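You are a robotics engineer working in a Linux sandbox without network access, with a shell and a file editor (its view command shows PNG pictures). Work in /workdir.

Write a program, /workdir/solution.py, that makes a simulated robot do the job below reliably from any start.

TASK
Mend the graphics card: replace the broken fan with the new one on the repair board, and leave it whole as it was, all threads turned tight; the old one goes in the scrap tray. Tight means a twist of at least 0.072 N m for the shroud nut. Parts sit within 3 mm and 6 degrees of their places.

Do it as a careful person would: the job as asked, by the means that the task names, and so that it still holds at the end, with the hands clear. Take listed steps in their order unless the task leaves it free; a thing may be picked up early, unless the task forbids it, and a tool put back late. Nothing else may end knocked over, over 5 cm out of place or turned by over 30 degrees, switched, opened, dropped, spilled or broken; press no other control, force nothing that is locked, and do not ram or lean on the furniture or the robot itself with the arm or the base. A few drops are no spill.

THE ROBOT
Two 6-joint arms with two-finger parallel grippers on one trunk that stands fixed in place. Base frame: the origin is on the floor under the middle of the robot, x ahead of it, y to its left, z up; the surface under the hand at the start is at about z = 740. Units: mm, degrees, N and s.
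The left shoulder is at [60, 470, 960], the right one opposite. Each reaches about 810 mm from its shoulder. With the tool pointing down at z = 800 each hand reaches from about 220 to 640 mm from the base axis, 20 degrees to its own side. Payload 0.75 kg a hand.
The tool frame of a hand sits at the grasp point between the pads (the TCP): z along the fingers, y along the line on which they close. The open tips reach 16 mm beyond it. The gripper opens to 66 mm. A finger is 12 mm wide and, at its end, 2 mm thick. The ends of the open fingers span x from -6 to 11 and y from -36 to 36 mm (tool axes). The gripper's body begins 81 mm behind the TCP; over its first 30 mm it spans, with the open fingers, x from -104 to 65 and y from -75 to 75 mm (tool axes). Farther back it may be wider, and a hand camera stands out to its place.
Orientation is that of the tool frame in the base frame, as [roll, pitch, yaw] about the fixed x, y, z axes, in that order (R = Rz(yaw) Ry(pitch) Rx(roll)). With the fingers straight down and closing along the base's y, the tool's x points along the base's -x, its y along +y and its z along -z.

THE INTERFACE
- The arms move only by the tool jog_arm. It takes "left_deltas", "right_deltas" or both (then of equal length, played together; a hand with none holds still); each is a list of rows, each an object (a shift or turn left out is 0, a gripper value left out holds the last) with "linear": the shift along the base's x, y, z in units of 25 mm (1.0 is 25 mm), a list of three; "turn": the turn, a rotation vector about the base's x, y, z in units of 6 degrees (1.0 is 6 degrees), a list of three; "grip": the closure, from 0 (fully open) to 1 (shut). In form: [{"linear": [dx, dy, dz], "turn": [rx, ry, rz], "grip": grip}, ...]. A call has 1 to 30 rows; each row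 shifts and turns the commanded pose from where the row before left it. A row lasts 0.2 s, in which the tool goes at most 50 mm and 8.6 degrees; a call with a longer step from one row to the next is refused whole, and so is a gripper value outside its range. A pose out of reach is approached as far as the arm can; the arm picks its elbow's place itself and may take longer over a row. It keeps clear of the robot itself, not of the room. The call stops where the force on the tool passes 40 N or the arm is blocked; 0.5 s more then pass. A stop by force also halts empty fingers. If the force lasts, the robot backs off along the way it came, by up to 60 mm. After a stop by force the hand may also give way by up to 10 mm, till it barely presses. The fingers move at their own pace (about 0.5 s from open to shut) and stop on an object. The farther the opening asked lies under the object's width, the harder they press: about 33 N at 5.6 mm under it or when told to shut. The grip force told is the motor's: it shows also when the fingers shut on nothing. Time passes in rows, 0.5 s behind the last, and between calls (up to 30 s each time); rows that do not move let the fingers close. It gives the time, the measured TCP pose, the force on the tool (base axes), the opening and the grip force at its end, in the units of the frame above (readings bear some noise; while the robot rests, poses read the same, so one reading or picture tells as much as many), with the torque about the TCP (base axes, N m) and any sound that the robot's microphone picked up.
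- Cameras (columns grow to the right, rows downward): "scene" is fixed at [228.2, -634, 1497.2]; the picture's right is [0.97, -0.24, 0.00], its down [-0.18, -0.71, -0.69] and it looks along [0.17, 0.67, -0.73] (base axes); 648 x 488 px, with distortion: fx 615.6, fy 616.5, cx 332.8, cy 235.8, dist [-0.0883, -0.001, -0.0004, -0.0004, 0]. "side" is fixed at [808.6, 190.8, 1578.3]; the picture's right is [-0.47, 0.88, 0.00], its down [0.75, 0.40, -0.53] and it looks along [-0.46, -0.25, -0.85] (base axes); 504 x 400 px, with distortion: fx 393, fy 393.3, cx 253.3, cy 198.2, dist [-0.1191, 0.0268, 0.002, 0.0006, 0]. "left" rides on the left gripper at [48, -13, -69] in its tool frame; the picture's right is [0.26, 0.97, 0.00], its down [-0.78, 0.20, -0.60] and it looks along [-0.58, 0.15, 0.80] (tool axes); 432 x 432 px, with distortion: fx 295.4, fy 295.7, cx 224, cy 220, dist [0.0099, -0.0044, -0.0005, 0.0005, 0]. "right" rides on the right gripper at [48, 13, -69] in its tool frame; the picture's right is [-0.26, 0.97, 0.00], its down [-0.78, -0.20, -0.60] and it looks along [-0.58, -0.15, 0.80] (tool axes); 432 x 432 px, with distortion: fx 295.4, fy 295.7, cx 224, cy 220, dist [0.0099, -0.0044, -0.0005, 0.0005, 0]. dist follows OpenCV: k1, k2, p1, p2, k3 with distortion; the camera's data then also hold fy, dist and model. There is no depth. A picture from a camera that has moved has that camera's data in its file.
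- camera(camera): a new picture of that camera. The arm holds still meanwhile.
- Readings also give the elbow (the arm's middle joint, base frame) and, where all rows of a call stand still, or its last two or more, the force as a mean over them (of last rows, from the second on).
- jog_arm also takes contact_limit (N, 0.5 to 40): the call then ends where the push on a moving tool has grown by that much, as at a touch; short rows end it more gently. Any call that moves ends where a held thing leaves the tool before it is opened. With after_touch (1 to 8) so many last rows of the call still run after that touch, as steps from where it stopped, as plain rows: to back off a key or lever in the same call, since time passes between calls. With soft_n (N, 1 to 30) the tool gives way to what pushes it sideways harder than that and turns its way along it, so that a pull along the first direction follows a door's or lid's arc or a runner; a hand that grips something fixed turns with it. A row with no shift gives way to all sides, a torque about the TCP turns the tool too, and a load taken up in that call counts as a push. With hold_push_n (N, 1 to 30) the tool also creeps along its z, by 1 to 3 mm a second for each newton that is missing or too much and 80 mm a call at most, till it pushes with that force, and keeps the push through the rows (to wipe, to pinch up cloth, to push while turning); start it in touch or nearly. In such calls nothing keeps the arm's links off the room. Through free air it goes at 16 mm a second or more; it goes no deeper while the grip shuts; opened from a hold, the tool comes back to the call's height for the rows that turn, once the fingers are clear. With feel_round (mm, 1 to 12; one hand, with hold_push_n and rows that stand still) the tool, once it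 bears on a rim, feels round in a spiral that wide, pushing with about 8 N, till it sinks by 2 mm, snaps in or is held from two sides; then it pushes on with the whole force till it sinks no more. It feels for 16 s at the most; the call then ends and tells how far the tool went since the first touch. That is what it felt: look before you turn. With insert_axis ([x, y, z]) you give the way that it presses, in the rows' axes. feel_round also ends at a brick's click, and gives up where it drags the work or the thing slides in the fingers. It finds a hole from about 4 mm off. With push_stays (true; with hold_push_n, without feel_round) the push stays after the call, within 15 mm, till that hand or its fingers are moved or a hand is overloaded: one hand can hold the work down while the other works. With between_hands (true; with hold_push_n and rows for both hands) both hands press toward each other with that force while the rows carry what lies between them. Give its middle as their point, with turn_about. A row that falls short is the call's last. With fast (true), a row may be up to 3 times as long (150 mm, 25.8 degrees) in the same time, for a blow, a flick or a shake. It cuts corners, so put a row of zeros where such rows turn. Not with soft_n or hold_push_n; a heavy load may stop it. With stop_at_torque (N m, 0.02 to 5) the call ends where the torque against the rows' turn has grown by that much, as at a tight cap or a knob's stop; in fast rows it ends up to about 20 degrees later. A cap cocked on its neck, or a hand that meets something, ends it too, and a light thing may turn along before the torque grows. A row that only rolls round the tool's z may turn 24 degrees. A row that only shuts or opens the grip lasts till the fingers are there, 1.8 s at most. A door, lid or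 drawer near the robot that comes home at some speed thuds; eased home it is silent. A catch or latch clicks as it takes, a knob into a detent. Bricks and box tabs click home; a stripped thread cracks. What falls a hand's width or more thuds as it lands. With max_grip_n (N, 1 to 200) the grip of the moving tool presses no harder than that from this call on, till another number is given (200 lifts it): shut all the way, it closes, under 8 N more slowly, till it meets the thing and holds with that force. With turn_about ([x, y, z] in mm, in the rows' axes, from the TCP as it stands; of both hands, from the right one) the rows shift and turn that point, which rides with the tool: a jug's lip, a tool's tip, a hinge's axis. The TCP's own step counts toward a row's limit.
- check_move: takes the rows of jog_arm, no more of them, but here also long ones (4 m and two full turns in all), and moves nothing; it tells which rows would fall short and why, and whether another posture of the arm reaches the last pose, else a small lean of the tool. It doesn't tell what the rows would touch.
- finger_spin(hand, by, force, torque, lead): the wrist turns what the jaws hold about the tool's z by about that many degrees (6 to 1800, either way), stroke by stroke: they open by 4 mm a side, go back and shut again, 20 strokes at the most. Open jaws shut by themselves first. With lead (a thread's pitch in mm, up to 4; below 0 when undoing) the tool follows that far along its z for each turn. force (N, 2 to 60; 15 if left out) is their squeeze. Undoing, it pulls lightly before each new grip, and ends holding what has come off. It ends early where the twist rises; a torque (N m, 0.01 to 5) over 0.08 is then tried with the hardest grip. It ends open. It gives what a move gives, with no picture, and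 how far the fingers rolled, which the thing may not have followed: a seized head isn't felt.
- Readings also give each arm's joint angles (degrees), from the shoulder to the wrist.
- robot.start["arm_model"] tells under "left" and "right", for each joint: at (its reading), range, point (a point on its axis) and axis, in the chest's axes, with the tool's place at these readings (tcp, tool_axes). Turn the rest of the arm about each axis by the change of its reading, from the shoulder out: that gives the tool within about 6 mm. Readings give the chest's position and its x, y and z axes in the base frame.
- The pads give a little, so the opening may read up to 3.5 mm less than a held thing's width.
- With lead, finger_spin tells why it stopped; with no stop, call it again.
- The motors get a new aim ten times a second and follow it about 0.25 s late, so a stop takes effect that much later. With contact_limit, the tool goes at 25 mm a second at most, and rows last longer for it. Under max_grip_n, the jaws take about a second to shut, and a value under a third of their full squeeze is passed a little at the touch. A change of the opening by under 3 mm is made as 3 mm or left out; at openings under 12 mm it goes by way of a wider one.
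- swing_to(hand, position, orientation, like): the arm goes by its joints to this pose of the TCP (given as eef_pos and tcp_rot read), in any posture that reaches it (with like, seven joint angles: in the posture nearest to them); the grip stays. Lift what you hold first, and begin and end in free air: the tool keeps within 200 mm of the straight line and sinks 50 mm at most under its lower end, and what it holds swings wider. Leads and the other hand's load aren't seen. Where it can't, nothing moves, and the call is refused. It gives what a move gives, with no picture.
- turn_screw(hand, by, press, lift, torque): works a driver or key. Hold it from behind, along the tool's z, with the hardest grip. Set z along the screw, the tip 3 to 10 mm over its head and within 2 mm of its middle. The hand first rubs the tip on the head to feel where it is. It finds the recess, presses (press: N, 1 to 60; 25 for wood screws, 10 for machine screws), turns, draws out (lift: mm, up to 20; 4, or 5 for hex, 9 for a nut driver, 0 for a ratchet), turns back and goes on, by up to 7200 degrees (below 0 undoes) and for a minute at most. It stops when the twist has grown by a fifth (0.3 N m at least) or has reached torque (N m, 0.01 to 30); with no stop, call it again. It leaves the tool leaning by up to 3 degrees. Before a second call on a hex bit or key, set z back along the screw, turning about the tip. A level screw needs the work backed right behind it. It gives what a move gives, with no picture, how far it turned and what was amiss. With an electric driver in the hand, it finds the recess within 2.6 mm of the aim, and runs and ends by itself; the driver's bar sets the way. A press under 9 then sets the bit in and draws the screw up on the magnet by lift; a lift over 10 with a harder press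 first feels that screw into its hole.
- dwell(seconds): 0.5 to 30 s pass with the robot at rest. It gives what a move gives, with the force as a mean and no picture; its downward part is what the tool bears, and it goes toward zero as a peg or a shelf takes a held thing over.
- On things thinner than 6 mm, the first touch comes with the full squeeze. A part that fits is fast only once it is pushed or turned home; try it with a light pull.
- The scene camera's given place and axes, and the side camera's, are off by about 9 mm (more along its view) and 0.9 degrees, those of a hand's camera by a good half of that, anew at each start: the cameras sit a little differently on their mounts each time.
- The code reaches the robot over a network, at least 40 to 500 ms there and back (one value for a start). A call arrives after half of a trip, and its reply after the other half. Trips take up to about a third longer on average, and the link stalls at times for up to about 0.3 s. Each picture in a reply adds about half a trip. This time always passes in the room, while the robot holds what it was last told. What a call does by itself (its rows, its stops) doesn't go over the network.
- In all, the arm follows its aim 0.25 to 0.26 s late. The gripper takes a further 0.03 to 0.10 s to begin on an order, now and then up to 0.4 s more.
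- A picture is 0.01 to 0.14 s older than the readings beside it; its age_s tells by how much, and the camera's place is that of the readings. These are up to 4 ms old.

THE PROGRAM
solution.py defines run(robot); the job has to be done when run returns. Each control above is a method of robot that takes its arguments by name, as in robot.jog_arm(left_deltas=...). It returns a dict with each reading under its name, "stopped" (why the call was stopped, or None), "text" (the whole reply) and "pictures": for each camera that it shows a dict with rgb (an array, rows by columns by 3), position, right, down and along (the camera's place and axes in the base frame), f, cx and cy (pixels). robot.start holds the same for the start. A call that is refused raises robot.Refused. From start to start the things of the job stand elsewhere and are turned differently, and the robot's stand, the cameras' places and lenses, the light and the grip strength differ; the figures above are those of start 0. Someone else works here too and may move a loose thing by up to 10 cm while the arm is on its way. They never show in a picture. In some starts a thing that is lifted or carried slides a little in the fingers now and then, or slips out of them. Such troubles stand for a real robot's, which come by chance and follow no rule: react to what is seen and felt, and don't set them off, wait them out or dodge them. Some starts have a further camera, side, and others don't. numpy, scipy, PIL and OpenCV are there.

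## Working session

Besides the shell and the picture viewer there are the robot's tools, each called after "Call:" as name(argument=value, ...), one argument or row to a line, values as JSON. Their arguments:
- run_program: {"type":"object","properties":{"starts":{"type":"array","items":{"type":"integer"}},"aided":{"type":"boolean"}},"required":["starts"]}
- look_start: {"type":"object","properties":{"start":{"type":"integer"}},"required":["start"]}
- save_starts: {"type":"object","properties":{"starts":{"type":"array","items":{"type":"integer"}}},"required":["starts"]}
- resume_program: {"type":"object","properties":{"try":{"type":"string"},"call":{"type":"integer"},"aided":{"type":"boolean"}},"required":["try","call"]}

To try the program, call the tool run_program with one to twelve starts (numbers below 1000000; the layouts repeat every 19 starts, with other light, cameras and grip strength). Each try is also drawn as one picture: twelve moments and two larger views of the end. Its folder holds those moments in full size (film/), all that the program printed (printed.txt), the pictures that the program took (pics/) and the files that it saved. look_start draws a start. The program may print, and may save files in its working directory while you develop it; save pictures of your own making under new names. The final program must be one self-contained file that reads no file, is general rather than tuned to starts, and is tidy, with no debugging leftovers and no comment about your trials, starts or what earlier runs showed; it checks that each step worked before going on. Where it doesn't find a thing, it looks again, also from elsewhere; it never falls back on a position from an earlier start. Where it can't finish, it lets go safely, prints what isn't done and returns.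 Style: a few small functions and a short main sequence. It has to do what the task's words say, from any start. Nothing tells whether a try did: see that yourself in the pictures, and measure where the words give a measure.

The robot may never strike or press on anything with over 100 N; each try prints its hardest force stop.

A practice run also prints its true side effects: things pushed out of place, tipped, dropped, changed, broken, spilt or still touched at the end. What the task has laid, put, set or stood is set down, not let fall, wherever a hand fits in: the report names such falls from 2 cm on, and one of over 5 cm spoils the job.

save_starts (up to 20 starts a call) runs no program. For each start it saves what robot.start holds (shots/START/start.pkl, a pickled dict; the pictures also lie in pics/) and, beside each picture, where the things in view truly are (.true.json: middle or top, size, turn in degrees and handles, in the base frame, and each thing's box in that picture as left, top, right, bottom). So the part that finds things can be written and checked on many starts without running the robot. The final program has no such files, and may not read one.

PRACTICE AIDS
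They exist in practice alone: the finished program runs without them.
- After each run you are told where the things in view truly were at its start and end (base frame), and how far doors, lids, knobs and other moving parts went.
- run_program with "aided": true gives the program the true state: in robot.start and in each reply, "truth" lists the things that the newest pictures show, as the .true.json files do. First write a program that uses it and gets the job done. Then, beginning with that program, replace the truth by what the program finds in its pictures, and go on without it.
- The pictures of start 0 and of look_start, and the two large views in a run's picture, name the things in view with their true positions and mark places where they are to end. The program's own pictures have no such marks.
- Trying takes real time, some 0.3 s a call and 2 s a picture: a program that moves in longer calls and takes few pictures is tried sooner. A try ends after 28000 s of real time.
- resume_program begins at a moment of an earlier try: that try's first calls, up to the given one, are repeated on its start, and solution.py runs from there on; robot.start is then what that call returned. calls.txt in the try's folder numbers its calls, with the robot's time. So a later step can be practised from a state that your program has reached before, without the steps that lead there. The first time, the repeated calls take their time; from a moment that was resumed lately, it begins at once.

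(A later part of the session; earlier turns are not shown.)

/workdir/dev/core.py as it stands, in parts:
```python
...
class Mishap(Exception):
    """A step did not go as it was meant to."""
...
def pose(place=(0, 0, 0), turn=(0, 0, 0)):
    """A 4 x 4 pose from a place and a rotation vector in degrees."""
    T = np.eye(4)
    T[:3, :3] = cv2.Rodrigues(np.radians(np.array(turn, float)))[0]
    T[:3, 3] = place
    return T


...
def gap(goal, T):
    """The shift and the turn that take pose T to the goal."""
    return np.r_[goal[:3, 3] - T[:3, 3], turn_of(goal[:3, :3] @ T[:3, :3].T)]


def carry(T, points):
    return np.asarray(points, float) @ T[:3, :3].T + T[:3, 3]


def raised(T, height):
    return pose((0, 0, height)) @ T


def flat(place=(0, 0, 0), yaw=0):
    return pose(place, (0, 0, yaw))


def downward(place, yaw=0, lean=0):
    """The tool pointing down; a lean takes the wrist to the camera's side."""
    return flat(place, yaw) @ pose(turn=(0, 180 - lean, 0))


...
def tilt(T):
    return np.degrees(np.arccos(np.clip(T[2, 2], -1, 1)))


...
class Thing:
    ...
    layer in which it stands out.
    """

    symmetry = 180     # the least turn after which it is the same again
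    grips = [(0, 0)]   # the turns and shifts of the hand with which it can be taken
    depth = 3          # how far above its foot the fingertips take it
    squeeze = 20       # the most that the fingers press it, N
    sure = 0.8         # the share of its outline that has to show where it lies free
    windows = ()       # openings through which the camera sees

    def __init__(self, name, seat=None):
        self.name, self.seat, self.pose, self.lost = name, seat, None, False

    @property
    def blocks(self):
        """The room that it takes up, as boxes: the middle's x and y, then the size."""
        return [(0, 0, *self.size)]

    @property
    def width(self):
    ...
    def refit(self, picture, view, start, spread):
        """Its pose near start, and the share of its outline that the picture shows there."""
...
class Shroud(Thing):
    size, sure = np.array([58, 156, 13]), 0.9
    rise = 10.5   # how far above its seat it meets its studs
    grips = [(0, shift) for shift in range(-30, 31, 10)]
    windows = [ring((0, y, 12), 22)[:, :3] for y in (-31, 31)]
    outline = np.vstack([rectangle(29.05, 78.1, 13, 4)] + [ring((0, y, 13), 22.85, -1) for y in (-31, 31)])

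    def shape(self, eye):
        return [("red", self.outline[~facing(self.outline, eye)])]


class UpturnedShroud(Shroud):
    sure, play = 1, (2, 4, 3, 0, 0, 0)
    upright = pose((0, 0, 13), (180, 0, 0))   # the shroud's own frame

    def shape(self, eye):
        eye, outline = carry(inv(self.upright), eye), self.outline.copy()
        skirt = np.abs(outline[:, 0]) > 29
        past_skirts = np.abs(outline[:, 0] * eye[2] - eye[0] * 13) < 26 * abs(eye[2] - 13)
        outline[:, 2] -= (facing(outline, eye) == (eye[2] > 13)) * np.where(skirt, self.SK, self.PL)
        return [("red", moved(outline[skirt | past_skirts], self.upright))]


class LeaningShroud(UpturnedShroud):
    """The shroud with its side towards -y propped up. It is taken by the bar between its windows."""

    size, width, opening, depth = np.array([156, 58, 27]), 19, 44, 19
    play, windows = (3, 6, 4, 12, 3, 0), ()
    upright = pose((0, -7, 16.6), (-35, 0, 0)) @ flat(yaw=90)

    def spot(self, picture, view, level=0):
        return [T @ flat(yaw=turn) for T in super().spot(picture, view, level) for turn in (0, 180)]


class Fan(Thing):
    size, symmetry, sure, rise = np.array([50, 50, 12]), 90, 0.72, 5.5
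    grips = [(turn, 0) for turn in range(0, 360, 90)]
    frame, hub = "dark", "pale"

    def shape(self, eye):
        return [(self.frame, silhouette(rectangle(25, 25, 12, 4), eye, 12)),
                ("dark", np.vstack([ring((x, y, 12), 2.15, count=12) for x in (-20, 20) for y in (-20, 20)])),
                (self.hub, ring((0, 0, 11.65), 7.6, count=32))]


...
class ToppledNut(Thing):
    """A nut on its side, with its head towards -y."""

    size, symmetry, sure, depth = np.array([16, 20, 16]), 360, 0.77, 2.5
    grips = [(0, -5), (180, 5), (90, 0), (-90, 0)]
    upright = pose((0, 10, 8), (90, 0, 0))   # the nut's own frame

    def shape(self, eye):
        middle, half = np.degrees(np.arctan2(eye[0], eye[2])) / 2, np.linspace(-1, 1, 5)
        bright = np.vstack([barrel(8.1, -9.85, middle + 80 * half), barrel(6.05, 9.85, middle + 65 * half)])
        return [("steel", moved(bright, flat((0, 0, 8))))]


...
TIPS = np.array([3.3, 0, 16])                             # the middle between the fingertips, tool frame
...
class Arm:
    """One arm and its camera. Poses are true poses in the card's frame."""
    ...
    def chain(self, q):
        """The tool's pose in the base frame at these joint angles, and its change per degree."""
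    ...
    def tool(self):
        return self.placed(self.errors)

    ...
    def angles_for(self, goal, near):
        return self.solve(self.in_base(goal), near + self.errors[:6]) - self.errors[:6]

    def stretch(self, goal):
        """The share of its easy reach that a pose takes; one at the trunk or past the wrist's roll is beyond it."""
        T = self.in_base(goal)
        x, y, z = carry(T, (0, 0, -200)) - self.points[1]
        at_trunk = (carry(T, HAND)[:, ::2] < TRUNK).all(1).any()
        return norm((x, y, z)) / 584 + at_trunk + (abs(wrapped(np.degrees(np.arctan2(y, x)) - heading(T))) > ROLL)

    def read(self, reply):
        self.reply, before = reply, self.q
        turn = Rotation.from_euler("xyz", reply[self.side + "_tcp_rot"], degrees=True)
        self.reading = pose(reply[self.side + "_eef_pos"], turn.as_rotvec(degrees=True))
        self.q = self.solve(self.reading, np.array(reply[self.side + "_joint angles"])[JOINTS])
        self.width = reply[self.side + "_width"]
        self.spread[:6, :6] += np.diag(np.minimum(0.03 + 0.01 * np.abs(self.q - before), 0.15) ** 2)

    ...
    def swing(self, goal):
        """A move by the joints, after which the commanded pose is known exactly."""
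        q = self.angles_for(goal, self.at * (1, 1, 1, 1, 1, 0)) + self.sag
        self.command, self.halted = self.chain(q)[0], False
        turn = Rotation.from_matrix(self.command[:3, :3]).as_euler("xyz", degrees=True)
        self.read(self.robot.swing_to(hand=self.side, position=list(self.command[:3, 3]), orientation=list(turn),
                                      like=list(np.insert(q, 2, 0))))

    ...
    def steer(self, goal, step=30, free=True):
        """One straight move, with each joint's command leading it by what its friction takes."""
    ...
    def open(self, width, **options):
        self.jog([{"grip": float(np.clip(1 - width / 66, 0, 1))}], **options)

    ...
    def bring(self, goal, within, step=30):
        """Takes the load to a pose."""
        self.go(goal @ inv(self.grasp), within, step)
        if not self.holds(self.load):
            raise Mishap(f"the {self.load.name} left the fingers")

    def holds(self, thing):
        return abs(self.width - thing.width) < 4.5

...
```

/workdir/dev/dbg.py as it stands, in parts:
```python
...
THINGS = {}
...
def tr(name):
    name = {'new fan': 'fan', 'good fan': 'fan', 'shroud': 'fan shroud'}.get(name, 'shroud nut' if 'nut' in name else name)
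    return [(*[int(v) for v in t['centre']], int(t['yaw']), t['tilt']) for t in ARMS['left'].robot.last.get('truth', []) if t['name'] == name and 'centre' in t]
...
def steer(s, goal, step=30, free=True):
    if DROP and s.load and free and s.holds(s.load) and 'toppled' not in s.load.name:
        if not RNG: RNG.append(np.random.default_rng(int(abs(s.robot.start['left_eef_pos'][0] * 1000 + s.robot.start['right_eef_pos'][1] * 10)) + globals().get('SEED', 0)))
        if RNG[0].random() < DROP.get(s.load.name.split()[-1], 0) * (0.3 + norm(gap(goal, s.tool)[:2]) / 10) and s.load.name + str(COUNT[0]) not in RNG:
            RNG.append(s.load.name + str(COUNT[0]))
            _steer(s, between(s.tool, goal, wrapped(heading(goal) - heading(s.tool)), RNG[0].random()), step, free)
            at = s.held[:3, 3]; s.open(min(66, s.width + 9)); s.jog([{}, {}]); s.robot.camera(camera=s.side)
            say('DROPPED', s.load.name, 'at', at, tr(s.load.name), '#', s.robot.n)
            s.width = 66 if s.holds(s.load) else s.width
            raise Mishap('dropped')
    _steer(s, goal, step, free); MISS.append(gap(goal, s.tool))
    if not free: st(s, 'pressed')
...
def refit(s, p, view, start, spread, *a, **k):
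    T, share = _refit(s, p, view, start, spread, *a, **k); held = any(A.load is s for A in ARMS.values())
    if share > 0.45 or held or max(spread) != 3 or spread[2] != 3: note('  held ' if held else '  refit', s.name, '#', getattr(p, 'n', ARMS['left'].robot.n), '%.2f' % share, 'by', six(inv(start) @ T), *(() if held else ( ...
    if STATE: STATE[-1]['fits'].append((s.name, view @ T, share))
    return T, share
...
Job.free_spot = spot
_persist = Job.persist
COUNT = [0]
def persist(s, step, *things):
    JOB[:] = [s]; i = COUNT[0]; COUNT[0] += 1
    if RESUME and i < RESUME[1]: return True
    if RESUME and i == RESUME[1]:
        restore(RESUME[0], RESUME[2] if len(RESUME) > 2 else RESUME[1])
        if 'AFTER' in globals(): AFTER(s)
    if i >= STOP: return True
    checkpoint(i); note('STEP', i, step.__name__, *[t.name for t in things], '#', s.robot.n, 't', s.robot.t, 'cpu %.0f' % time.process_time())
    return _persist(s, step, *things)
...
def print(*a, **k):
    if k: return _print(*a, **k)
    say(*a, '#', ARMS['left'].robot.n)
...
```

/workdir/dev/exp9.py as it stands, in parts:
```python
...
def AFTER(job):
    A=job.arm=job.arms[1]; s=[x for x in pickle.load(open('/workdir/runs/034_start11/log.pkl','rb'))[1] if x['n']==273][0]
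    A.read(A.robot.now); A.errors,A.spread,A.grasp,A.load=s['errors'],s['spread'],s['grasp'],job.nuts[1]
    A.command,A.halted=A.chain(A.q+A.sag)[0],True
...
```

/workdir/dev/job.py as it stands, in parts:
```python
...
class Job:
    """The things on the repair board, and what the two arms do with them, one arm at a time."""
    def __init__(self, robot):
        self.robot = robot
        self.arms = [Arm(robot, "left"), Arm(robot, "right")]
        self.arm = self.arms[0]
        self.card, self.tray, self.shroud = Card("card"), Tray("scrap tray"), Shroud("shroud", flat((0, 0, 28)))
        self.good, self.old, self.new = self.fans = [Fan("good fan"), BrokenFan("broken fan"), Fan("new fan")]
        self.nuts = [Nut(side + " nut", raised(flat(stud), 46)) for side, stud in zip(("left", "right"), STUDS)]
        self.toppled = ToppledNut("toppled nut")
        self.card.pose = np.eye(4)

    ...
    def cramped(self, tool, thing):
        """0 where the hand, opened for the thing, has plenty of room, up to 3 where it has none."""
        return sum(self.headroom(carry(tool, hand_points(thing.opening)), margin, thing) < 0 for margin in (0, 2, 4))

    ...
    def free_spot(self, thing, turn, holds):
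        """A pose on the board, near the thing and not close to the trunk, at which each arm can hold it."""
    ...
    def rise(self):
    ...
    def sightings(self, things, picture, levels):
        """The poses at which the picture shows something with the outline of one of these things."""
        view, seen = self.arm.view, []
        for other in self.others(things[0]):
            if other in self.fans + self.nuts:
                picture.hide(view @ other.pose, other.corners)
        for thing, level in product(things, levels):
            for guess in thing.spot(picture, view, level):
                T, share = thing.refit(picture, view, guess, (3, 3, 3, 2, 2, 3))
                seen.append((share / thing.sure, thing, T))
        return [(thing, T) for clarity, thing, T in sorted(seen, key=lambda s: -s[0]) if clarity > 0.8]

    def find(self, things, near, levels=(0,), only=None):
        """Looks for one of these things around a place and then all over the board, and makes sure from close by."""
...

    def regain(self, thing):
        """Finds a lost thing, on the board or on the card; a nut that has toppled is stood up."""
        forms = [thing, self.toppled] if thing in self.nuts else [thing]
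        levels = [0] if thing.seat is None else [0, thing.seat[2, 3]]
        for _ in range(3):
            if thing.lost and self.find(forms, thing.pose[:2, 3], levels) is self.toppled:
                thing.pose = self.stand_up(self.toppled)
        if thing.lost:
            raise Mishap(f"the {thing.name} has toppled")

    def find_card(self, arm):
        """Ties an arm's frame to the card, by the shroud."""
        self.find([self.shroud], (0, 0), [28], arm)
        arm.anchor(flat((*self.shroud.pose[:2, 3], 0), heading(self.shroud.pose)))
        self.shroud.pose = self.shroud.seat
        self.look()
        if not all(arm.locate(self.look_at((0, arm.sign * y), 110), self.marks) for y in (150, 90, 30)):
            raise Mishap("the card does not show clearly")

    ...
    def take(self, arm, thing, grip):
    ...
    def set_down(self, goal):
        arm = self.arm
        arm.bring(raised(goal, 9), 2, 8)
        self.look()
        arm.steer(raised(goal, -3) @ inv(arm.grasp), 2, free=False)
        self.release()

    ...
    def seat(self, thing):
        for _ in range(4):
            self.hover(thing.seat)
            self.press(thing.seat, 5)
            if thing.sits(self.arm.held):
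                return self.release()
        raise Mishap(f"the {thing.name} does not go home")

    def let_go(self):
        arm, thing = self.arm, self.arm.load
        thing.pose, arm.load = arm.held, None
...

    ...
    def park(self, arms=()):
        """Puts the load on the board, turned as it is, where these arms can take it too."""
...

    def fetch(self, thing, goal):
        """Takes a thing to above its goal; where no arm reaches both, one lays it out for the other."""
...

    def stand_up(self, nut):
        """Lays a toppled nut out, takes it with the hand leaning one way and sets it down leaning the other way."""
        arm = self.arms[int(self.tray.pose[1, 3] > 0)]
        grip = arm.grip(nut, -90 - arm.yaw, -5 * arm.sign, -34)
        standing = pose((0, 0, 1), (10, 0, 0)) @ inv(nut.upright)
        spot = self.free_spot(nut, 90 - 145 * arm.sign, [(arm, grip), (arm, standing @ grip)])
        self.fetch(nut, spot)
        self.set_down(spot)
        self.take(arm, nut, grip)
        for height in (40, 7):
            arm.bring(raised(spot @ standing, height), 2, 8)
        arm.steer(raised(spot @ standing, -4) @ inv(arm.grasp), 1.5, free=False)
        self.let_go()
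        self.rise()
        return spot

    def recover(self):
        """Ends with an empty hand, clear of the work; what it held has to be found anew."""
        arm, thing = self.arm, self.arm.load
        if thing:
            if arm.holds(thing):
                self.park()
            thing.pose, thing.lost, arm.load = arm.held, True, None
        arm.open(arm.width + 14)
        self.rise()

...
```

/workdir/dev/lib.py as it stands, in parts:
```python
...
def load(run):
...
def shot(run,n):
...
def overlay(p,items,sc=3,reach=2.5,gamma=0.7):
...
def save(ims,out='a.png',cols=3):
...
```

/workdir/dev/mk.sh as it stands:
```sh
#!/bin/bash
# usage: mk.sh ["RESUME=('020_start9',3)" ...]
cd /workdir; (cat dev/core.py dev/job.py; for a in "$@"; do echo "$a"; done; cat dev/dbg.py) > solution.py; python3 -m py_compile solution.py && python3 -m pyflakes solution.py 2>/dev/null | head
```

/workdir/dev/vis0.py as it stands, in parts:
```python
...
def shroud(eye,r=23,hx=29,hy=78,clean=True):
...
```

```bash
cd /workdir/dev; python3 - <<'E'
s=open('core.py').read()
s=s.replace("self.SK, self.PL","11.5, 1.5")
s=s.replace('''    windows = ()       # openings through which the camera sees
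''','''    windows = ()       # openings through which the camera sees
    play = 0           # what adds to the doubt about its pose, mm and degrees
    upright = pose()   # for the form in which a fallen part lies: that part's own frame
''')
s=s.replace("    grips = [(0, shift) for shift in range(-30, 31, 10)]\n","    grips = list(product((0, 180), range(-30, 31, 10)))\n")
s=s.replace('''    sure, play = 1, (2, 4, 3, 0, 0, 0)
    upright = pose((0, 0, 13), (180, 0, 0))   # the shroud's own frame
''','''    """The shroud on its back, with the skirts along its sides standing up."""

    sure, play, upright = 0.95, (2, 4, 3, 0, 0, 0), pose((0, 0, 13), (180, 0, 0))
''')
s=s.replace("   # the nut's own frame","")
a=s.index("class LeaningShroud"); b=s.index("class Fan(Thing)")
s=s[:a]+'''class LeaningShroud(UpturnedShroud):
    """The shroud with its side towards -y propped up. It is taken by the bar between its windows."""

    size, width, opening, depth = np.array([156, 58, 13]), 21, 44, 4
    play, upright, windows = (3, 6, 4, 12, 3, 0), flat(yaw=90), ()

    def spot(self, picture, view, level=0):
        propped = pose((0, -5, 16), (-35, 0, 0))
        return [T @ flat(yaw=turn) @ propped for T in super().spot(picture, view, level) for turn in (0, 180)]


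'''+s[b:]
open('core.py','w').write(s)

s=open('job.py').read()
s=s.replace('''        self.toppled = ToppledNut("toppled nut")
''','''        self.remedies = {Nut: {ToppledNut("toppled nut"): self.stand_up},
                         Shroud: {LeaningShroud("leaning shroud"): self.lay_flat,
                                  UpturnedShroud("upturned shroud"): self.turn_over}}
''')
a=s.index("    def regain("); b=s.index("    def find_card(")
s=s[:a]+'''    def regain(self, thing):
        """Finds a lost thing, on the board or on the card; if it has fallen over, it is set right."""
        remedies = self.remedies.get(type(thing), {})
        levels = [0] if thing.seat is None else [0, thing.seat[2, 3]]
        for _ in range(4):
            if not thing.lost:
                return
            form = self.find([thing, *remedies], thing.pose[:2, 3], levels)
            thing.pose = form.pose @ form.upright
            thing.lost = form is not thing and tilt(thing.pose) > 12
            if thing.lost:
                remedies[form](form)
                thing.pose = form.pose
        raise Mishap(f"the {thing.name} has fallen over")

'''+s[b:]
a=s.index("    def stand_up("); b=s.index("    def recover(")
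s=s[:a]+'''    # -------- setting right what has fallen

    @property
    def free_arm(self):
        """The arm on the side that the tray leaves free."""
        return self.arms[int(self.tray.pose[1, 3] > 0)]

    def lay_out(self, thing, turn, holds):
        """Puts a thing where the free arm reaches all these holds, and takes it there with the first."""
        spot = self.free_spot(thing, turn, [(self.free_arm, hold) for hold in holds])
        self.fetch(thing, spot)
        self.set_down(spot)
        self.take(self.free_arm, thing, holds[0])
        return spot

    def stand_up(self, nut):
        """Takes a toppled nut with the hand leaning one way and sets it down leaning the other way."""
        arm = self.free_arm
        grip = arm.grip(nut, -90 - arm.yaw, -5 * arm.sign, -34)
        standing = pose((0, 0, 1), (10, 0, 0)) @ inv(nut.upright)
        goal = self.lay_out(nut, 90 - 145 * arm.sign, [grip, standing @ grip]) @ standing
        for height in (40, 7):
            arm.bring(raised(goal, height), 2, 8)
        arm.steer(raised(goal, -4) @ inv(arm.grasp), 1.5, free=False)
        self.let_go()
        self.rise()

    def lay_flat(self, shroud):
        """Takes the leaning shroud with the camera on its low side, and lays it on the board."""
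        grips = [self.arms[0].grip(shroud, 0, shift, -min(tilt(shroud.pose), 30)) for shift in (4, 7, 10)]
        grip = min(grips, key=lambda grip: self.cramped(shroud.pose @ grip, shroud))
        self.take(min(self.arms, key=lambda arm: arm.stretch(shroud.pose @ grip)), shroud, grip)
        self.park()

    def turn_over(self, shroud):
        """Raises one end of the upturned shroud past the vertical; lowered from there, it turns in the fingers."""
        arm, way = self.free_arm, []
        for angle in range(15, 176, 10):
            _, y, z = carry(pose((0, -78, 18 if angle < 105 else -2), (-angle, 0, 0)), (0, -144, 0))
            lean = np.interp(angle, (0, 105, 180), (-30, 75, 25))
            way.append(downward((0, arm.sign * max(y, -68), z), arm.yaw, lean) @ pose((0, 0, 5) - TIPS))
        spot = self.lay_out(shroud, 0, [arm.grip(shroud, 0, -66 * arm.sign, -30)] + way)
        for T in way:
            arm.steer(spot @ T, 6, free=False)
            if arm.halted or not arm.holds(shroud):
                raise Mishap("the shroud does not turn over")
        self.let_go().pose = spot
        self.rise()

'''+s[b:]
open('job.py','w').write(s)
E
grep -n "STEP 4\|STEP 7\|DROPPED" ../runs/057_start{291,292,293,297,298,313}/log.txt | cut -c9-120
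cat > t86.py <<'E'
from lib import *
exec(open('job.py').read())
LOG,STATE=load('057_start292')
class R: start=LOG[0][2]
for side in ('left','right'):
    arm=Arm(R,side); print(arm.range.T, arm.points[1])
    for x,ys in ((60,200),(-40,200),(100,235),(0,160)):
        q=arm.at*(1,1,1,1,1,0); out=[]
        for angle in [0]+list(range(15,176,10)):
            _, y, z = carry(pose((0, -78, 18 if angle < 105 else -2), (-angle, 0, 0)), (0, -144, 0))
            lean = np.interp(angle, (0, 105, 180), (-30, 75, 25))
            T=flat((x,ys*arm.sign,0))@downward((0, arm.sign * max(y, -68), z), arm.yaw, lean) @ pose((0, 0, 5) - TIPS)
            q=arm.angles_for(T,q); arm.q=q
            if angle in (0,105,175): out.append('%d: %.2f %s %.1f'%(angle,arm.stretch(T),np.round(q),norm(gap(T,arm.tool))))
        print(side,x,ys,*out)
E
python3 t86.py
```

```text
057_start291/log.txt:84:STEP 4 take_off shroud # 233 t 337.8 cpu 42
057_start291/log.txt:97:DROPPED shroud at [-10.08   1.65  69.18] [(372, -77, 784, -90, 27)] # 252
057_start292/log.txt:86:STEP 4 take_off shroud # 235 t 444.8 cpu 40
057_start292/log.txt:99:DROPPED shroud at [17.31 15.65 69.13] [(475, 93, 754, -86, 180)] # 253
057_start292/log.txt:185:STEP 7 install shroud # 383 t 701.2 cpu 78
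057_start292/log.txt:205:DROPPED shroud at [28.06 22.82 70.47] [(479, 87, 754, -92, 0)] # 412
057_start293/log.txt:85:STEP 4 take_off shroud # 237 t 364.8 cpu 59
057_start293/log.txt:98:DROPPED shroud at [39.65 -1.2  69.96] [(382, -131, 773, -89, 44)] # 255
057_start297/log.txt:88:STEP 4 take_off shroud # 237 t 403.8 cpu 39
057_start297/log.txt:101:DROPPED shroud at [ 74.16 -55.65  48.07] [(468, -83, 754, -90, 0)] # 260
057_start297/log.txt:168:STEP 7 install shroud # 359 t 587.3 cpu 70
057_start297/log.txt:231:DROPPED shroud at [ 65.02 -45.11  59.1 ] [(461, -73, 763, -89, 17)] # 460
057_start298/log.txt:85:STEP 4 take_off shroud # 243 t 375.4 cpu 40
057_start298/log.txt:98:DROPPED shroud at [-42.66   1.17  68.53] [(351, -77, 773, -89, 44)] # 263
057_start313/log.txt:87:STEP 4 take_off shroud # 237 t 408.0 cpu 41
057_start313/log.txt:100:DROPPED shroud at [41.21 12.91 71.18] [(445, 35, 754, -88, 180)] # 256
057_start313/log.txt:161:STEP 7 install shroud # 347 t 613.2 cpu 104
057_start313/log.txt:205:DROPPED shroud at [97.59 16.95 41.39] [(441, 34, 754, -88, 180)] # 406
[[-175. -104.    2. -175. -105. -175.]
 [ 175.   70.  178.  175.  126.  175.]] [ 59.9 470.1 960.1]
left 60 200 0: 0.98 [ 51.  62.  49. -18.  94. -36.] 0.0 105: 0.64 [  17.   31.  114.   95.   68. -144.] 0.0 175: 0.64 [  17.   30.  114.   49.   37. -113.] 0.0
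left -40 200 0: 0.89 [ 60.  49.  74. -15.  84. -25.] 0.0 105: 0.48 [  23.   21.  136.  105.   67. -157.] 0.0 175: 0.48 [  22.   21.  136.   67.   28. -129.] 0.0
left 100 235 0: 0.98 [ 46.  62.  49. -20.  92. -41.] 0.0 105: 0.70 [  10.   34.  107.   88.   72. -139.] 0.0 175: 0.70 [  10.   34.  107.   43.   43. -113.] 0.0
left 0 160 0: 0.98 [ 58.  61.  50. -15.  95. -30.] 0.0 105: 0.57 [  26.   26.  124.  106.   64. -150.] 0.0 175: 0.57 [  26.   26.  124.   58.   30. -115.] 0.0
[[-175. -104.    2. -175. -105. -175.]
 [ 175.   70.  178.  175.  126.  175.]] [  59.9 -469.9  960.1]
right 60 200 0: 0.98 [ 51.  61.  49. -18.  94. -36.] 0.0 105: 0.64 [  17.   30.  114.   95.   68. -144.] 0.0 175: 0.64 [  17.   30.  114.   49.   37. -113.] 0.0
right -40 200 0: 0.88 [ 60.  49.  74. -15.  83. -25.] 0.0 105: 0.48 [  23.   21.  136.  105.   67. -157.] 0.0 175: 0.48 [  22.   20.  136.   67.   28. -129.] 0.0
right 100 235 0: 0.98 [ 46.  62.  49. -20.  92. -41.] 0.0 105: 0.70 [  10.   34.  107.   88.   72. -139.] 0.0 175: 0.70 [  10.   34.  107.   43.   43. -113.] 0.0
right 0 160 0: 0.98 [ 58.  61.  50. -15.  95. -30.] 0.0 105: 0.57 [  26.   26.  124.  106.   64. -150.] 0.0 175: 0.57 [  26.   26.  124.   58.   30. -115.] 0.0
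```

```bash
cd /workdir/dev; python3 - <<'E'
s=open('job.py').read()
s=s.replace("thing.refit(picture, view, guess, (3, 3, 3, 2, 2, 3))","thing.refit(picture, view, guess, thing.play)")
open('job.py','w').write(s)
s=open('core.py').read()
s=s.replace("    play = 0           # what adds to the doubt about its pose, mm and degrees\n","")
s=s.replace("that part's own frame\n","that part's own frame\n    play = (3, 3, 3, 2, 2, 3)   # how far a first guess at its pose may be off, mm and degrees\n")
s=s.replace("(2, 4, 3, 0, 0, 0)","(5, 7, 5, 2, 2, 3)").replace("(3, 6, 4, 12, 3, 0)","(6, 7, 7, 14, 5, 3)")
open('core.py','w').write(s)
s=open('dbg.py').read()
s=s.replace("_persist = Job.persist\n",'''def LOST(name):
    def after(job):
        for A in job.arms:
            A.read(job.robot.now); A.command = A.chain(A.q + A.sag)[0]
        job.arm = min(job.arms, key=lambda A: abs(A.tool[1, 3]))
        for A in job.arms: A.swing(raised(A.tool, 10))
        THINGS[name].lost = True
    return after
_persist = Job.persist
''')
s=s.replace("if 'AFTER' in globals(): AFTER(s)","if 'AFTER' in globals(): (LOST(AFTER) if isinstance(AFTER, str) else AFTER)(s)")
s=s.replace("'shroud': 'fan shroud'}","'shroud': 'fan shroud', 'leaning shroud': 'fan shroud', 'upturned shroud': 'fan shroud'}")
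s=s.replace("if share > 0.45 or held or max(spread) != 3 or spread[2] != 3:","if share > 0.6 or spread is not s.play:")
s=s.replace("and 'toppled' not in s.load.name","and s.load.seat is not None")
open('dbg.py','w').write(s)
E
./mk.sh "RESUME=('057_start293',4)" "STOP=5" "AFTER='shroud'"
```

```text
(no output)
```

Call:
resume_program(
  try="057_start293",
  call=255,
  aided=true,
)

```text
start 293: the program ran to its end; ended at 750 s after 144 calls; force stops 0; side effects: gpu shroud is still touched; picture: runs/058_start293/film.png
truly, at the start (base frame, mm): fan shroud middle [343.0, -128.0, 783.0], turned -90.0 degrees; fan middle [292.0, 160.0, 754.0], turned -15.0 degrees; fan middle [343.0, -159.0, 780.0], turned -90.0 degrees; shroud nut middle [343.0, -59.0, 799.0], turned -90.0 degrees; shroud nut middle [343.0, -197.0, 799.0], turned -90.0 degrees; broken fan middle [343.0, -97.0, 780.0], turned -90.0 degrees; scrap tray top [403.0, -363.0, 752.0], turned -90.0 degrees; graphics card middle [339.0, -127.0, 777.0], turned -90.0 degrees; repair board middle [363.0, -128.0, 752.0], turned -90.0 degrees; scrap tray middle [403.0, -363.0, 760.0], turned -90.0 degrees; graphics card leaflet middle [683.0, -17.0, 873.0], turned -90.0 degrees
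truly, at the end (base frame, mm): fan shroud middle [380.0, -131.0, 773.0], turned -89.0 degrees; fan middle [292.0, 160.0, 754.0], turned -15.0 degrees; fan middle [344.0, -160.0, 780.0], turned -90.0 degrees; shroud nut middle [344.0, -3.0, 758.0], turned -105.0 degrees; shroud nut middle [344.0, -254.0, 758.0], turned -97.0 degrees; broken fan middle [344.0, -98.0, 780.0], turned -90.0 degrees; scrap tray top [403.0, -363.0, 752.0], turned -90.0 degrees; graphics card middle [339.0, -127.0, 777.0], turned -90.0 degrees; repair board middle [363.0, -128.0, 752.0], turned -90.0 degrees; scrap tray middle [403.0, -363.0, 760.0], turned -90.0 degrees; graphics card leaflet middle [683.0, -17.0, 873.0], turned -90.0 degrees
the fingers missed the leaning shroud # 254
the fingers missed the leaning shroud # 271
the fingers missed the leaning shroud # 288
the fingers missed the leaning shroud # 305
the fingers missed the leaning shroud # 323
the fingers missed the leaning shroud # 341
the fingers missed the leaning shroud # 361
the fingers missed the leaning shroud # 381
not done: take off shroud # 381
not done: scrap broken fan # 381
not done: install new fan # 381
not done: install shroud # 381
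not done: install left nut # 381
not done: install right nut # 381
not done: fasten right nut # 381
not done: fasten left nut # 381
```

```bash
cd /workdir; head -30 runs/058_start293/log.txt | cut -c1-200; cd dev; python3 - <<'E'
from lib import *
LOG,STATE=load('058_start293')
for i,(n,k,r) in enumerate(LOG):
    if n=='jog_arm' and 'max_grip_n' in k: print(i,r['right_width'],r['left_width'])
ims=[]
for s in STATE[:6]:
    p=shot('058_start293',s['n']); f=max(s['fits'],key=lambda f:f[2]); ims.append(overlay(p,[(f[1],LeaningShroud('l').shape)],1.4))
save(ims,'o.png',3)
E
```

```text
STEP 4 take_off shroud # 239 t 385.4 cpu 1
  refit shroud # 242 0.61 by [-0.15  0.43  2.49  0.6   0.06  0.24] at [25.85 -3.57 30.49] [(382, -131, 773, -89, 44)]
  refit leaning shroud # 242 0.91 by [ 3.65  1.31  5.9  -8.46 -0.46 -0.13] at [35.44 -3.65 20.08] [(382, -131, 773, -89, 44)]
  refit leaning shroud # 242 0.91 by [ -0.3   25.17 -11.    -8.52  -0.65  -0.39] at [35.31 -3.75 20.55] [(382, -131, 773, -89, 44)]
  refit leaning shroud # 244 0.89 by [-0.03 -1.05 -0.45  1.16 -0.12  0.03] at [34.36 -3.61 20.48] [(382, -131, 773, -89, 44)]
  locate right # 247 False 170 0.49 7 jump [0. 0. 0. 0. 0. 0.]
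  refit leaning shroud # 247 1.00 by [-0.55  0.27 -1.15 -0.61  0.22  0.22] at [33.78 -3.07 19.44] [(382, -131, 773, -89, 44)]
  locate right # 249 False 88 0.40 7 jump [0. 0. 0. 0. 0. 0.]
  refit leaning shroud # 249 0.92 by [-0.3  -0.18  0.03 -0.32 -0.    0.11] at [33.67 -2.78 19.59] [(382, -131, 773, -89, 44)]
  locate right # 252 False 78 0.35 7 jump [0. 0. 0. 0. 0. 0.]
  refit leaning shroud # 252 0.83 by [ 0.07 -0.22 -0.58 -0.07 -0.29 -0.07] at [33.11 -2.85 19.32] [(382, -131, 773, -89, 44)]
the fingers missed the leaning shroud # 254
  refit leaning shroud # 260 0.92 by [ 3.61  1.16  4.8  -8.36 -0.45  0.27] at [34.69 -3.61 19.27] [(381, -132, 773, -89, 44)]
  refit leaning shroud # 260 0.66 by [-12.59   0.15   4.78  -7.15   2.68  -5.75] at [ 34.52 -65.71  19.83] [(381, -132, 773, -89, 44)]
  refit leaning shroud # 260 0.96 by [ -1.9   20.36 -13.12  -7.92  -1.3   -0.64] at [34.16 -4.12 21.58] [(381, -132, 773, -89, 44)]
  refit leaning shroud # 262 0.89 by [-0.21  0.17 -0.94  0.54  0.48  0.76] at [33.65 -3.93 20.77] [(381, -132, 773, -89, 44)]
  locate right # 265 False 168 0.48 7 jump [0. 0. 0. 0. 0. 0.]
  refit leaning shroud # 265 1.00 by [-0.45  0.09 -1.24 -0.58  0.33  0.15] at [32.88 -3.5  19.79] [(381, -132, 773, -89, 44)]
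  locate right # 267 False 88 0.40 7 jump [0. 0. 0. 0. 0. 0.]
  refit leaning shroud # 267 0.91 by [-0.29 -0.2  -0.32 -0.33 -0.01  0.12] at [32.51 -3.21 19.68] [(381, -132, 773, -89, 44)]
  locate right # 269 False 74 0.33 7 jump [0. 0. 0. 0. 0. 0.]
  refit leaning shroud # 269 0.68 by [-0.25 -0.23 -0.11  0.    0.07  0.07] at [32.27 -2.96 19.76] [(381, -132, 773, -89, 44)]
the fingers missed the leaning shroud # 271
  refit leaning shroud # 277 0.61 by [ -1.05   0.86  -0.01 -11.74  -3.63  -1.57] at [40.3  -3.07 15.5 ] [(381, -132, 773, -89, 44)]
  refit leaning shroud # 277 0.97 by [ 2.38 -0.21  4.76 -7.35 -0.68  0.06] at [33.54 -4.37 20.02] [(381, -132, 773, -89, 44)]
  refit leaning shroud # 277 0.96 by [ -1.3   19.98 -13.81  -7.78  -1.17  -0.45] at [33.45 -4.71 21.23] [(381, -132, 773, -89, 44)]
  refit leaning shroud # 279 0.89 by [ 0.21 -0.6  -0.11  0.02  0.01  0.1 ] at [33.02 -4.58 20.34] [(381, -132, 773, -89, 44)]
  locate right # 282 False 160 0.46 7 jump [0. 0. 0. 0. 0. 0.]
  refit leaning shroud # 282 1.00 by [-0.56 -0.05 -0.68 -0.63  0.24  0.13] at [32.52 -4.03 19.87] [(381, -132, 773, -89, 44)]
  locate right # 284 False 90 0.41 7 jump [0. 0. 0. 0. 0. 0.]
254 15.8 66.0
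271 15.5 66.0
288 15.2 66.0
305 15.0 66.0
323 15.0 66.0
341 15.8 66.0
361 15.0 66.0
381 15.5 66.0
```

View /workdir/dev/o.png

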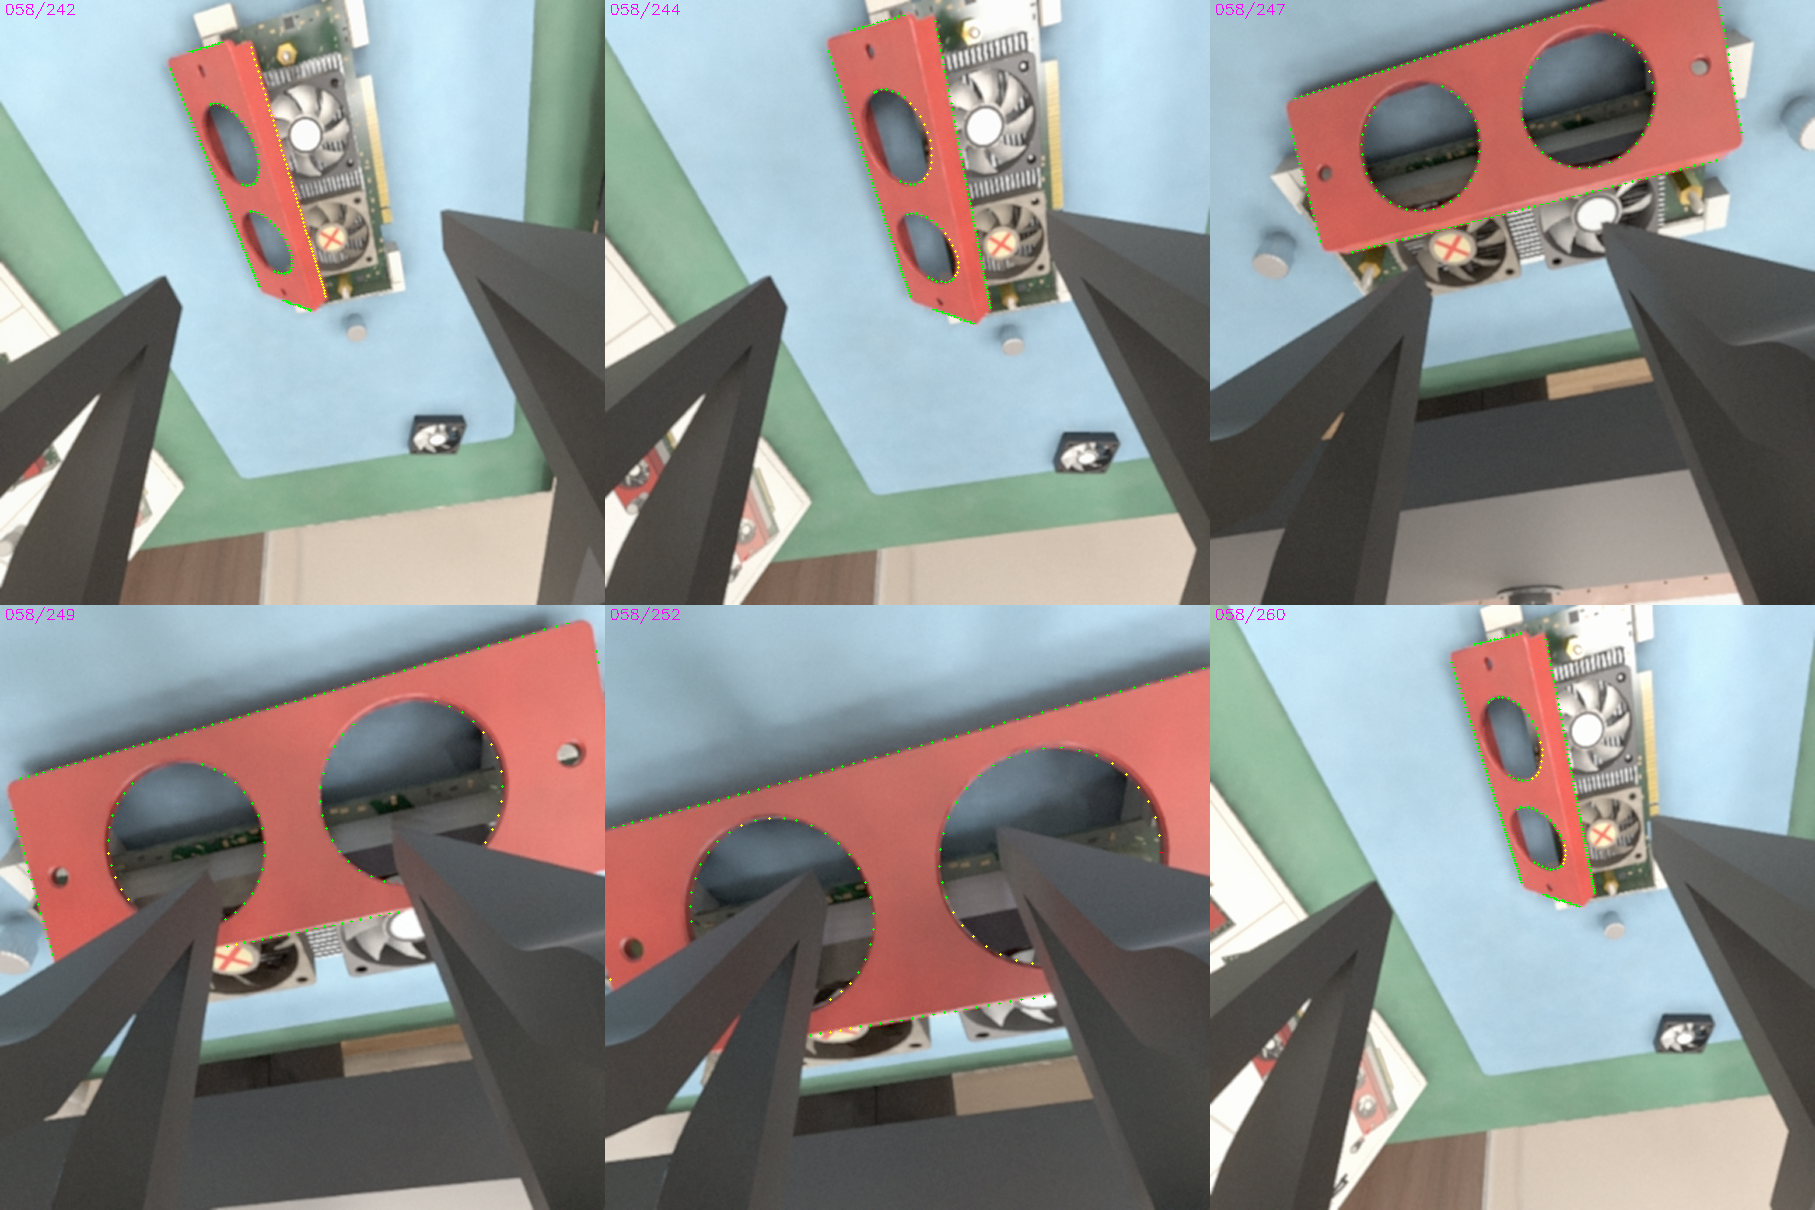

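```bash
cd /workdir/dev; sed -i 's/np.array(\[156, 58, 13\]), 21, 44, 4/np.array([156, 58, 13]), 18, 44, 4/' core.py; ./mk.sh "RESUME=('057_start293',4)" "STOP=5" "AFTER='shroud'"
```

```text
(no output)
```

Call:
resume_program(
  try="057_start293",
  call=255,
  aided=true,
)

```text
start 293: the program ran to its end; ended at 478 s after 42 calls; force stops 0; side effects: none; picture: runs/059_start293/film.png
truly, at the start (base frame, mm): fan shroud middle [343.0, -128.0, 783.0], turned -90.0 degrees; fan middle [292.0, 160.0, 754.0], turned -15.0 degrees; fan middle [343.0, -159.0, 780.0], turned -90.0 degrees; shroud nut middle [343.0, -59.0, 799.0], turned -90.0 degrees; shroud nut middle [343.0, -197.0, 799.0], turned -90.0 degrees; broken fan middle [343.0, -97.0, 780.0], turned -90.0 degrees; scrap tray top [403.0, -363.0, 752.0], turned -90.0 degrees; graphics card middle [339.0, -127.0, 777.0], turned -90.0 degrees; repair board middle [363.0, -128.0, 752.0], turned -90.0 degrees; scrap tray middle [403.0, -363.0, 760.0], turned -90.0 degrees; graphics card leaflet middle [683.0, -17.0, 873.0], turned -90.0 degrees
truly, at the end (base frame, mm): fan shroud middle [441.0, -17.0, 754.0], turned -90.0 degrees; fan middle [292.0, 160.0, 754.0], turned -15.0 degrees; fan middle [344.0, -160.0, 780.0], turned -90.0 degrees; shroud nut middle [344.0, -3.0, 758.0], turned -105.0 degrees; shroud nut middle [344.0, -254.0, 758.0], turned -97.0 degrees; broken fan middle [344.0, -98.0, 780.0], turned -90.0 degrees; scrap tray top [403.0, -363.0, 752.0], turned -90.0 degrees; graphics card middle [339.0, -127.0, 777.0], turned -90.0 degrees; repair board middle [363.0, -128.0, 752.0], turned -90.0 degrees; graphics card leaflet middle [683.0,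 -17.0, 873.0], turned -90.0 degrees; scrap tray middle [403.0, -363.0, 760.0], turned -90.0 degrees
```

```bash
cd /workdir; head -50 runs/059_start293/log.txt | cut -c1-200; dev/mk.sh "RESUME=('057_start313',4)" "STOP=5" "AFTER='shroud'"
```

```text
STEP 4 take_off shroud # 239 t 385.4 cpu 1
  refit shroud # 242 0.67 by [-0.05  0.28  2.62  0.5   0.01  0.16] at [25.95 -3.72 30.62] [(382, -131, 773, -89, 44)]
  refit leaning shroud # 242 0.91 by [-0.14  1.38  6.01 -8.42 -0.51 -0.31] at [35.58 -3.86 20.13] [(382, -131, 773, -89, 44)]
  refit leaning shroud # 242 0.91 by [ -0.09  25.28 -10.9   -8.47  -0.67  -0.53] at [35.45 -3.95 20.57] [(382, -131, 773, -89, 44)]
  refit leaning shroud # 244 0.89 by [-0.43 -0.66 -0.88  1.2   0.18  0.53] at [34.37 -3.52 20.37] [(382, -131, 773, -89, 44)]
  locate right # 247 False 165 0.48 7 jump [0. 0. 0. 0. 0. 0.]
  refit leaning shroud # 247 0.99 by [-0.19  0.21 -0.83 -0.62  0.05  0.14] at [33.97 -3.33 19.61] [(382, -131, 773, -89, 44)]
  locate right # 250 False 97 0.43 7 jump [0. 0. 0. 0. 0. 0.]
  refit leaning shroud # 250 0.92 by [-0.49 -0.36 -0.44 -0.43  0.02  0.07] at [33.41 -2.84 19.53] [(382, -131, 773, -89, 44)]
  locate right # 254 False 84 0.37 7 jump [0. 0. 0. 0. 0. 0.]
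  refit leaning shroud # 254 0.82 by [-0.13 -0.18 -0.18 -0.12  0.02  0.02] at [33.15 -2.72 19.53] [(382, -131, 773, -89, 44)]
  held  leaning shroud # 257 0.90 by [ 0.11  0.61  1.06 -2.26 -0.03 -0.85] [(383, -131, 773, -90, 44)]
  tips leaning shroud 5.1 sank [1.   1.   1.21]
  spot leaning shroud [ 95. 110.]
  held  leaning shroud # 260 0.93 by [-0.16  0.12 -0.11  0.21  0.01  0.09] [(379, -128, 826, -91, 2)]
  locate right # 260 True 31 0.52 7 jump [-0.05 -1.76 -1.15 -0.28  0.06 -0.01]
  held  leaning shroud # 265 0.89 by [ 0.01  0.03 -0.14 -0.19  0.04  0.11] [(438, -20, 792, -91, 2)]
  locate right # 265 False 0 0.00 7 jump [0. 0. 0. 0. 0. 0.]
  held  leaning shroud # 267 0.81 by [ 0.38 -0.01  0.07 -0.16  0.26  0.15] [(439, -17, 764, -90, 2)]
  locate right # 267 False 0 0.00 7 jump [0. 0. 0. 0. 0. 0.]
pressed right # 268 load [ 96.42 111.37   0.51   0.37   0.08 -90.74] roll -95.5 w 15.0 z 769.0 F [-5.7, -10.1, 6.1] 0.14 [(440, -17, 755, -90, 2)]
  locate right # 272 False 0 0.00 7 jump [0. 0. 0. 0. 0. 0.]
  refit leaning shroud # 272 0.99 by [ 0.2   1.4  -1.63 -0.4  -0.25  0.29] at [ 97.82 111.16  -1.12] [(441, -17, 754, -90, 0)]
  refit shroud # 277 1.00 by [-0.37  0.4  -1.91 -0.6  -0.11 -0.4 ] at [ 99.63 108.41  -1.91] [(441, -17, 754, -90, 0)]
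  refit leaning shroud # 277 1.00 by [  0.43  14.68 -11.67  34.64   0.73  -0.46] at [ 99.67 108.43  -1.98] [(441, -17, 754, -90, 0)]
  refit leaning shroud # 277 1.00 by [ -0.39  13.99 -12.02  34.8   -0.37  -0.8 ] at [ 99.57 108.39  -1.87] [(441, -17, 754, -90, 0)]
  refit upturned shroud # 277 0.80 by [-0.31  2.92  2.68  2.22  0.09 -0.53] at [ 99.72 110.92   2.68] [(441, -17, 754, -90, 0)]
  refit upturned shroud # 277 0.75 by [  1.61  16.55 -18.51  -0.48   1.14  -0.37] at [ 99.76 108.53   9.49] [(441, -17, 754, -90, 0)]
  refit shroud # 279 1.00 by [-0.26  0.85  0.58  0.15 -0.1   0.12] at [ 99.38 109.26  -1.34] [(441, -17, 754, -90, 0)]
real 118 cpu 50.4
```

Call:
resume_program(
  try="057_start313",
  call=256,
  aided=true,
)

```text
start 313: the program ran to its end; ended at 589 s after 75 calls; force stops 0; side effects: none; picture: runs/060_start313/film.png
truly, at the start (base frame, mm): fan shroud middle [343.0, 22.0, 783.0], turned -90.0 degrees; fan middle [365.0, 238.0, 754.0], turned -73.0 degrees; fan middle [343.0, -9.0, 780.0], turned -90.0 degrees; shroud nut middle [343.0, 91.0, 799.0], turned -90.0 degrees; shroud nut middle [343.0, -47.0, 799.0], turned -90.0 degrees; broken fan middle [343.0, 53.0, 780.0], turned -90.0 degrees; scrap tray top [403.0, -213.0, 752.0], turned -90.0 degrees; graphics card middle [339.0, 23.0, 777.0], turned -90.0 degrees; scrap tray middle [403.0, -213.0, 760.0], turned -90.0 degrees; repair board middle [363.0, 22.0, 752.0], turned -90.0 degrees; graphics card leaflet middle [687.0, 28.0, 873.0], turned -81.0 degrees
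truly, at the end (base frame, mm): fan shroud middle [453.0, 205.0, 754.0], turned 89.0 degrees; fan middle [365.0, 238.0, 754.0], turned -72.0 degrees; fan middle [343.0, -9.0, 780.0], turned -90.0 degrees; shroud nut middle [349.0, 148.0, 758.0], turned -169.0 degrees; shroud nut middle [343.0, -102.0, 758.0], turned -106.0 degrees; broken fan middle [344.0, 53.0, 780.0], turned -90.0 degrees; scrap tray top [403.0, -213.0, 752.0], turned -90.0 degrees; scrap tray middle [403.0, -213.0, 760.0], turned -90.0 degrees; graphics card middle [339.0, 23.0, 777.0], turned -90.0 degrees; repair board middle [363.0, 22.0, 752.0], turned -90.0 degrees; graphics card leaflet middle [687.0, 28.0, 873.0], turned -81.0 degrees
```

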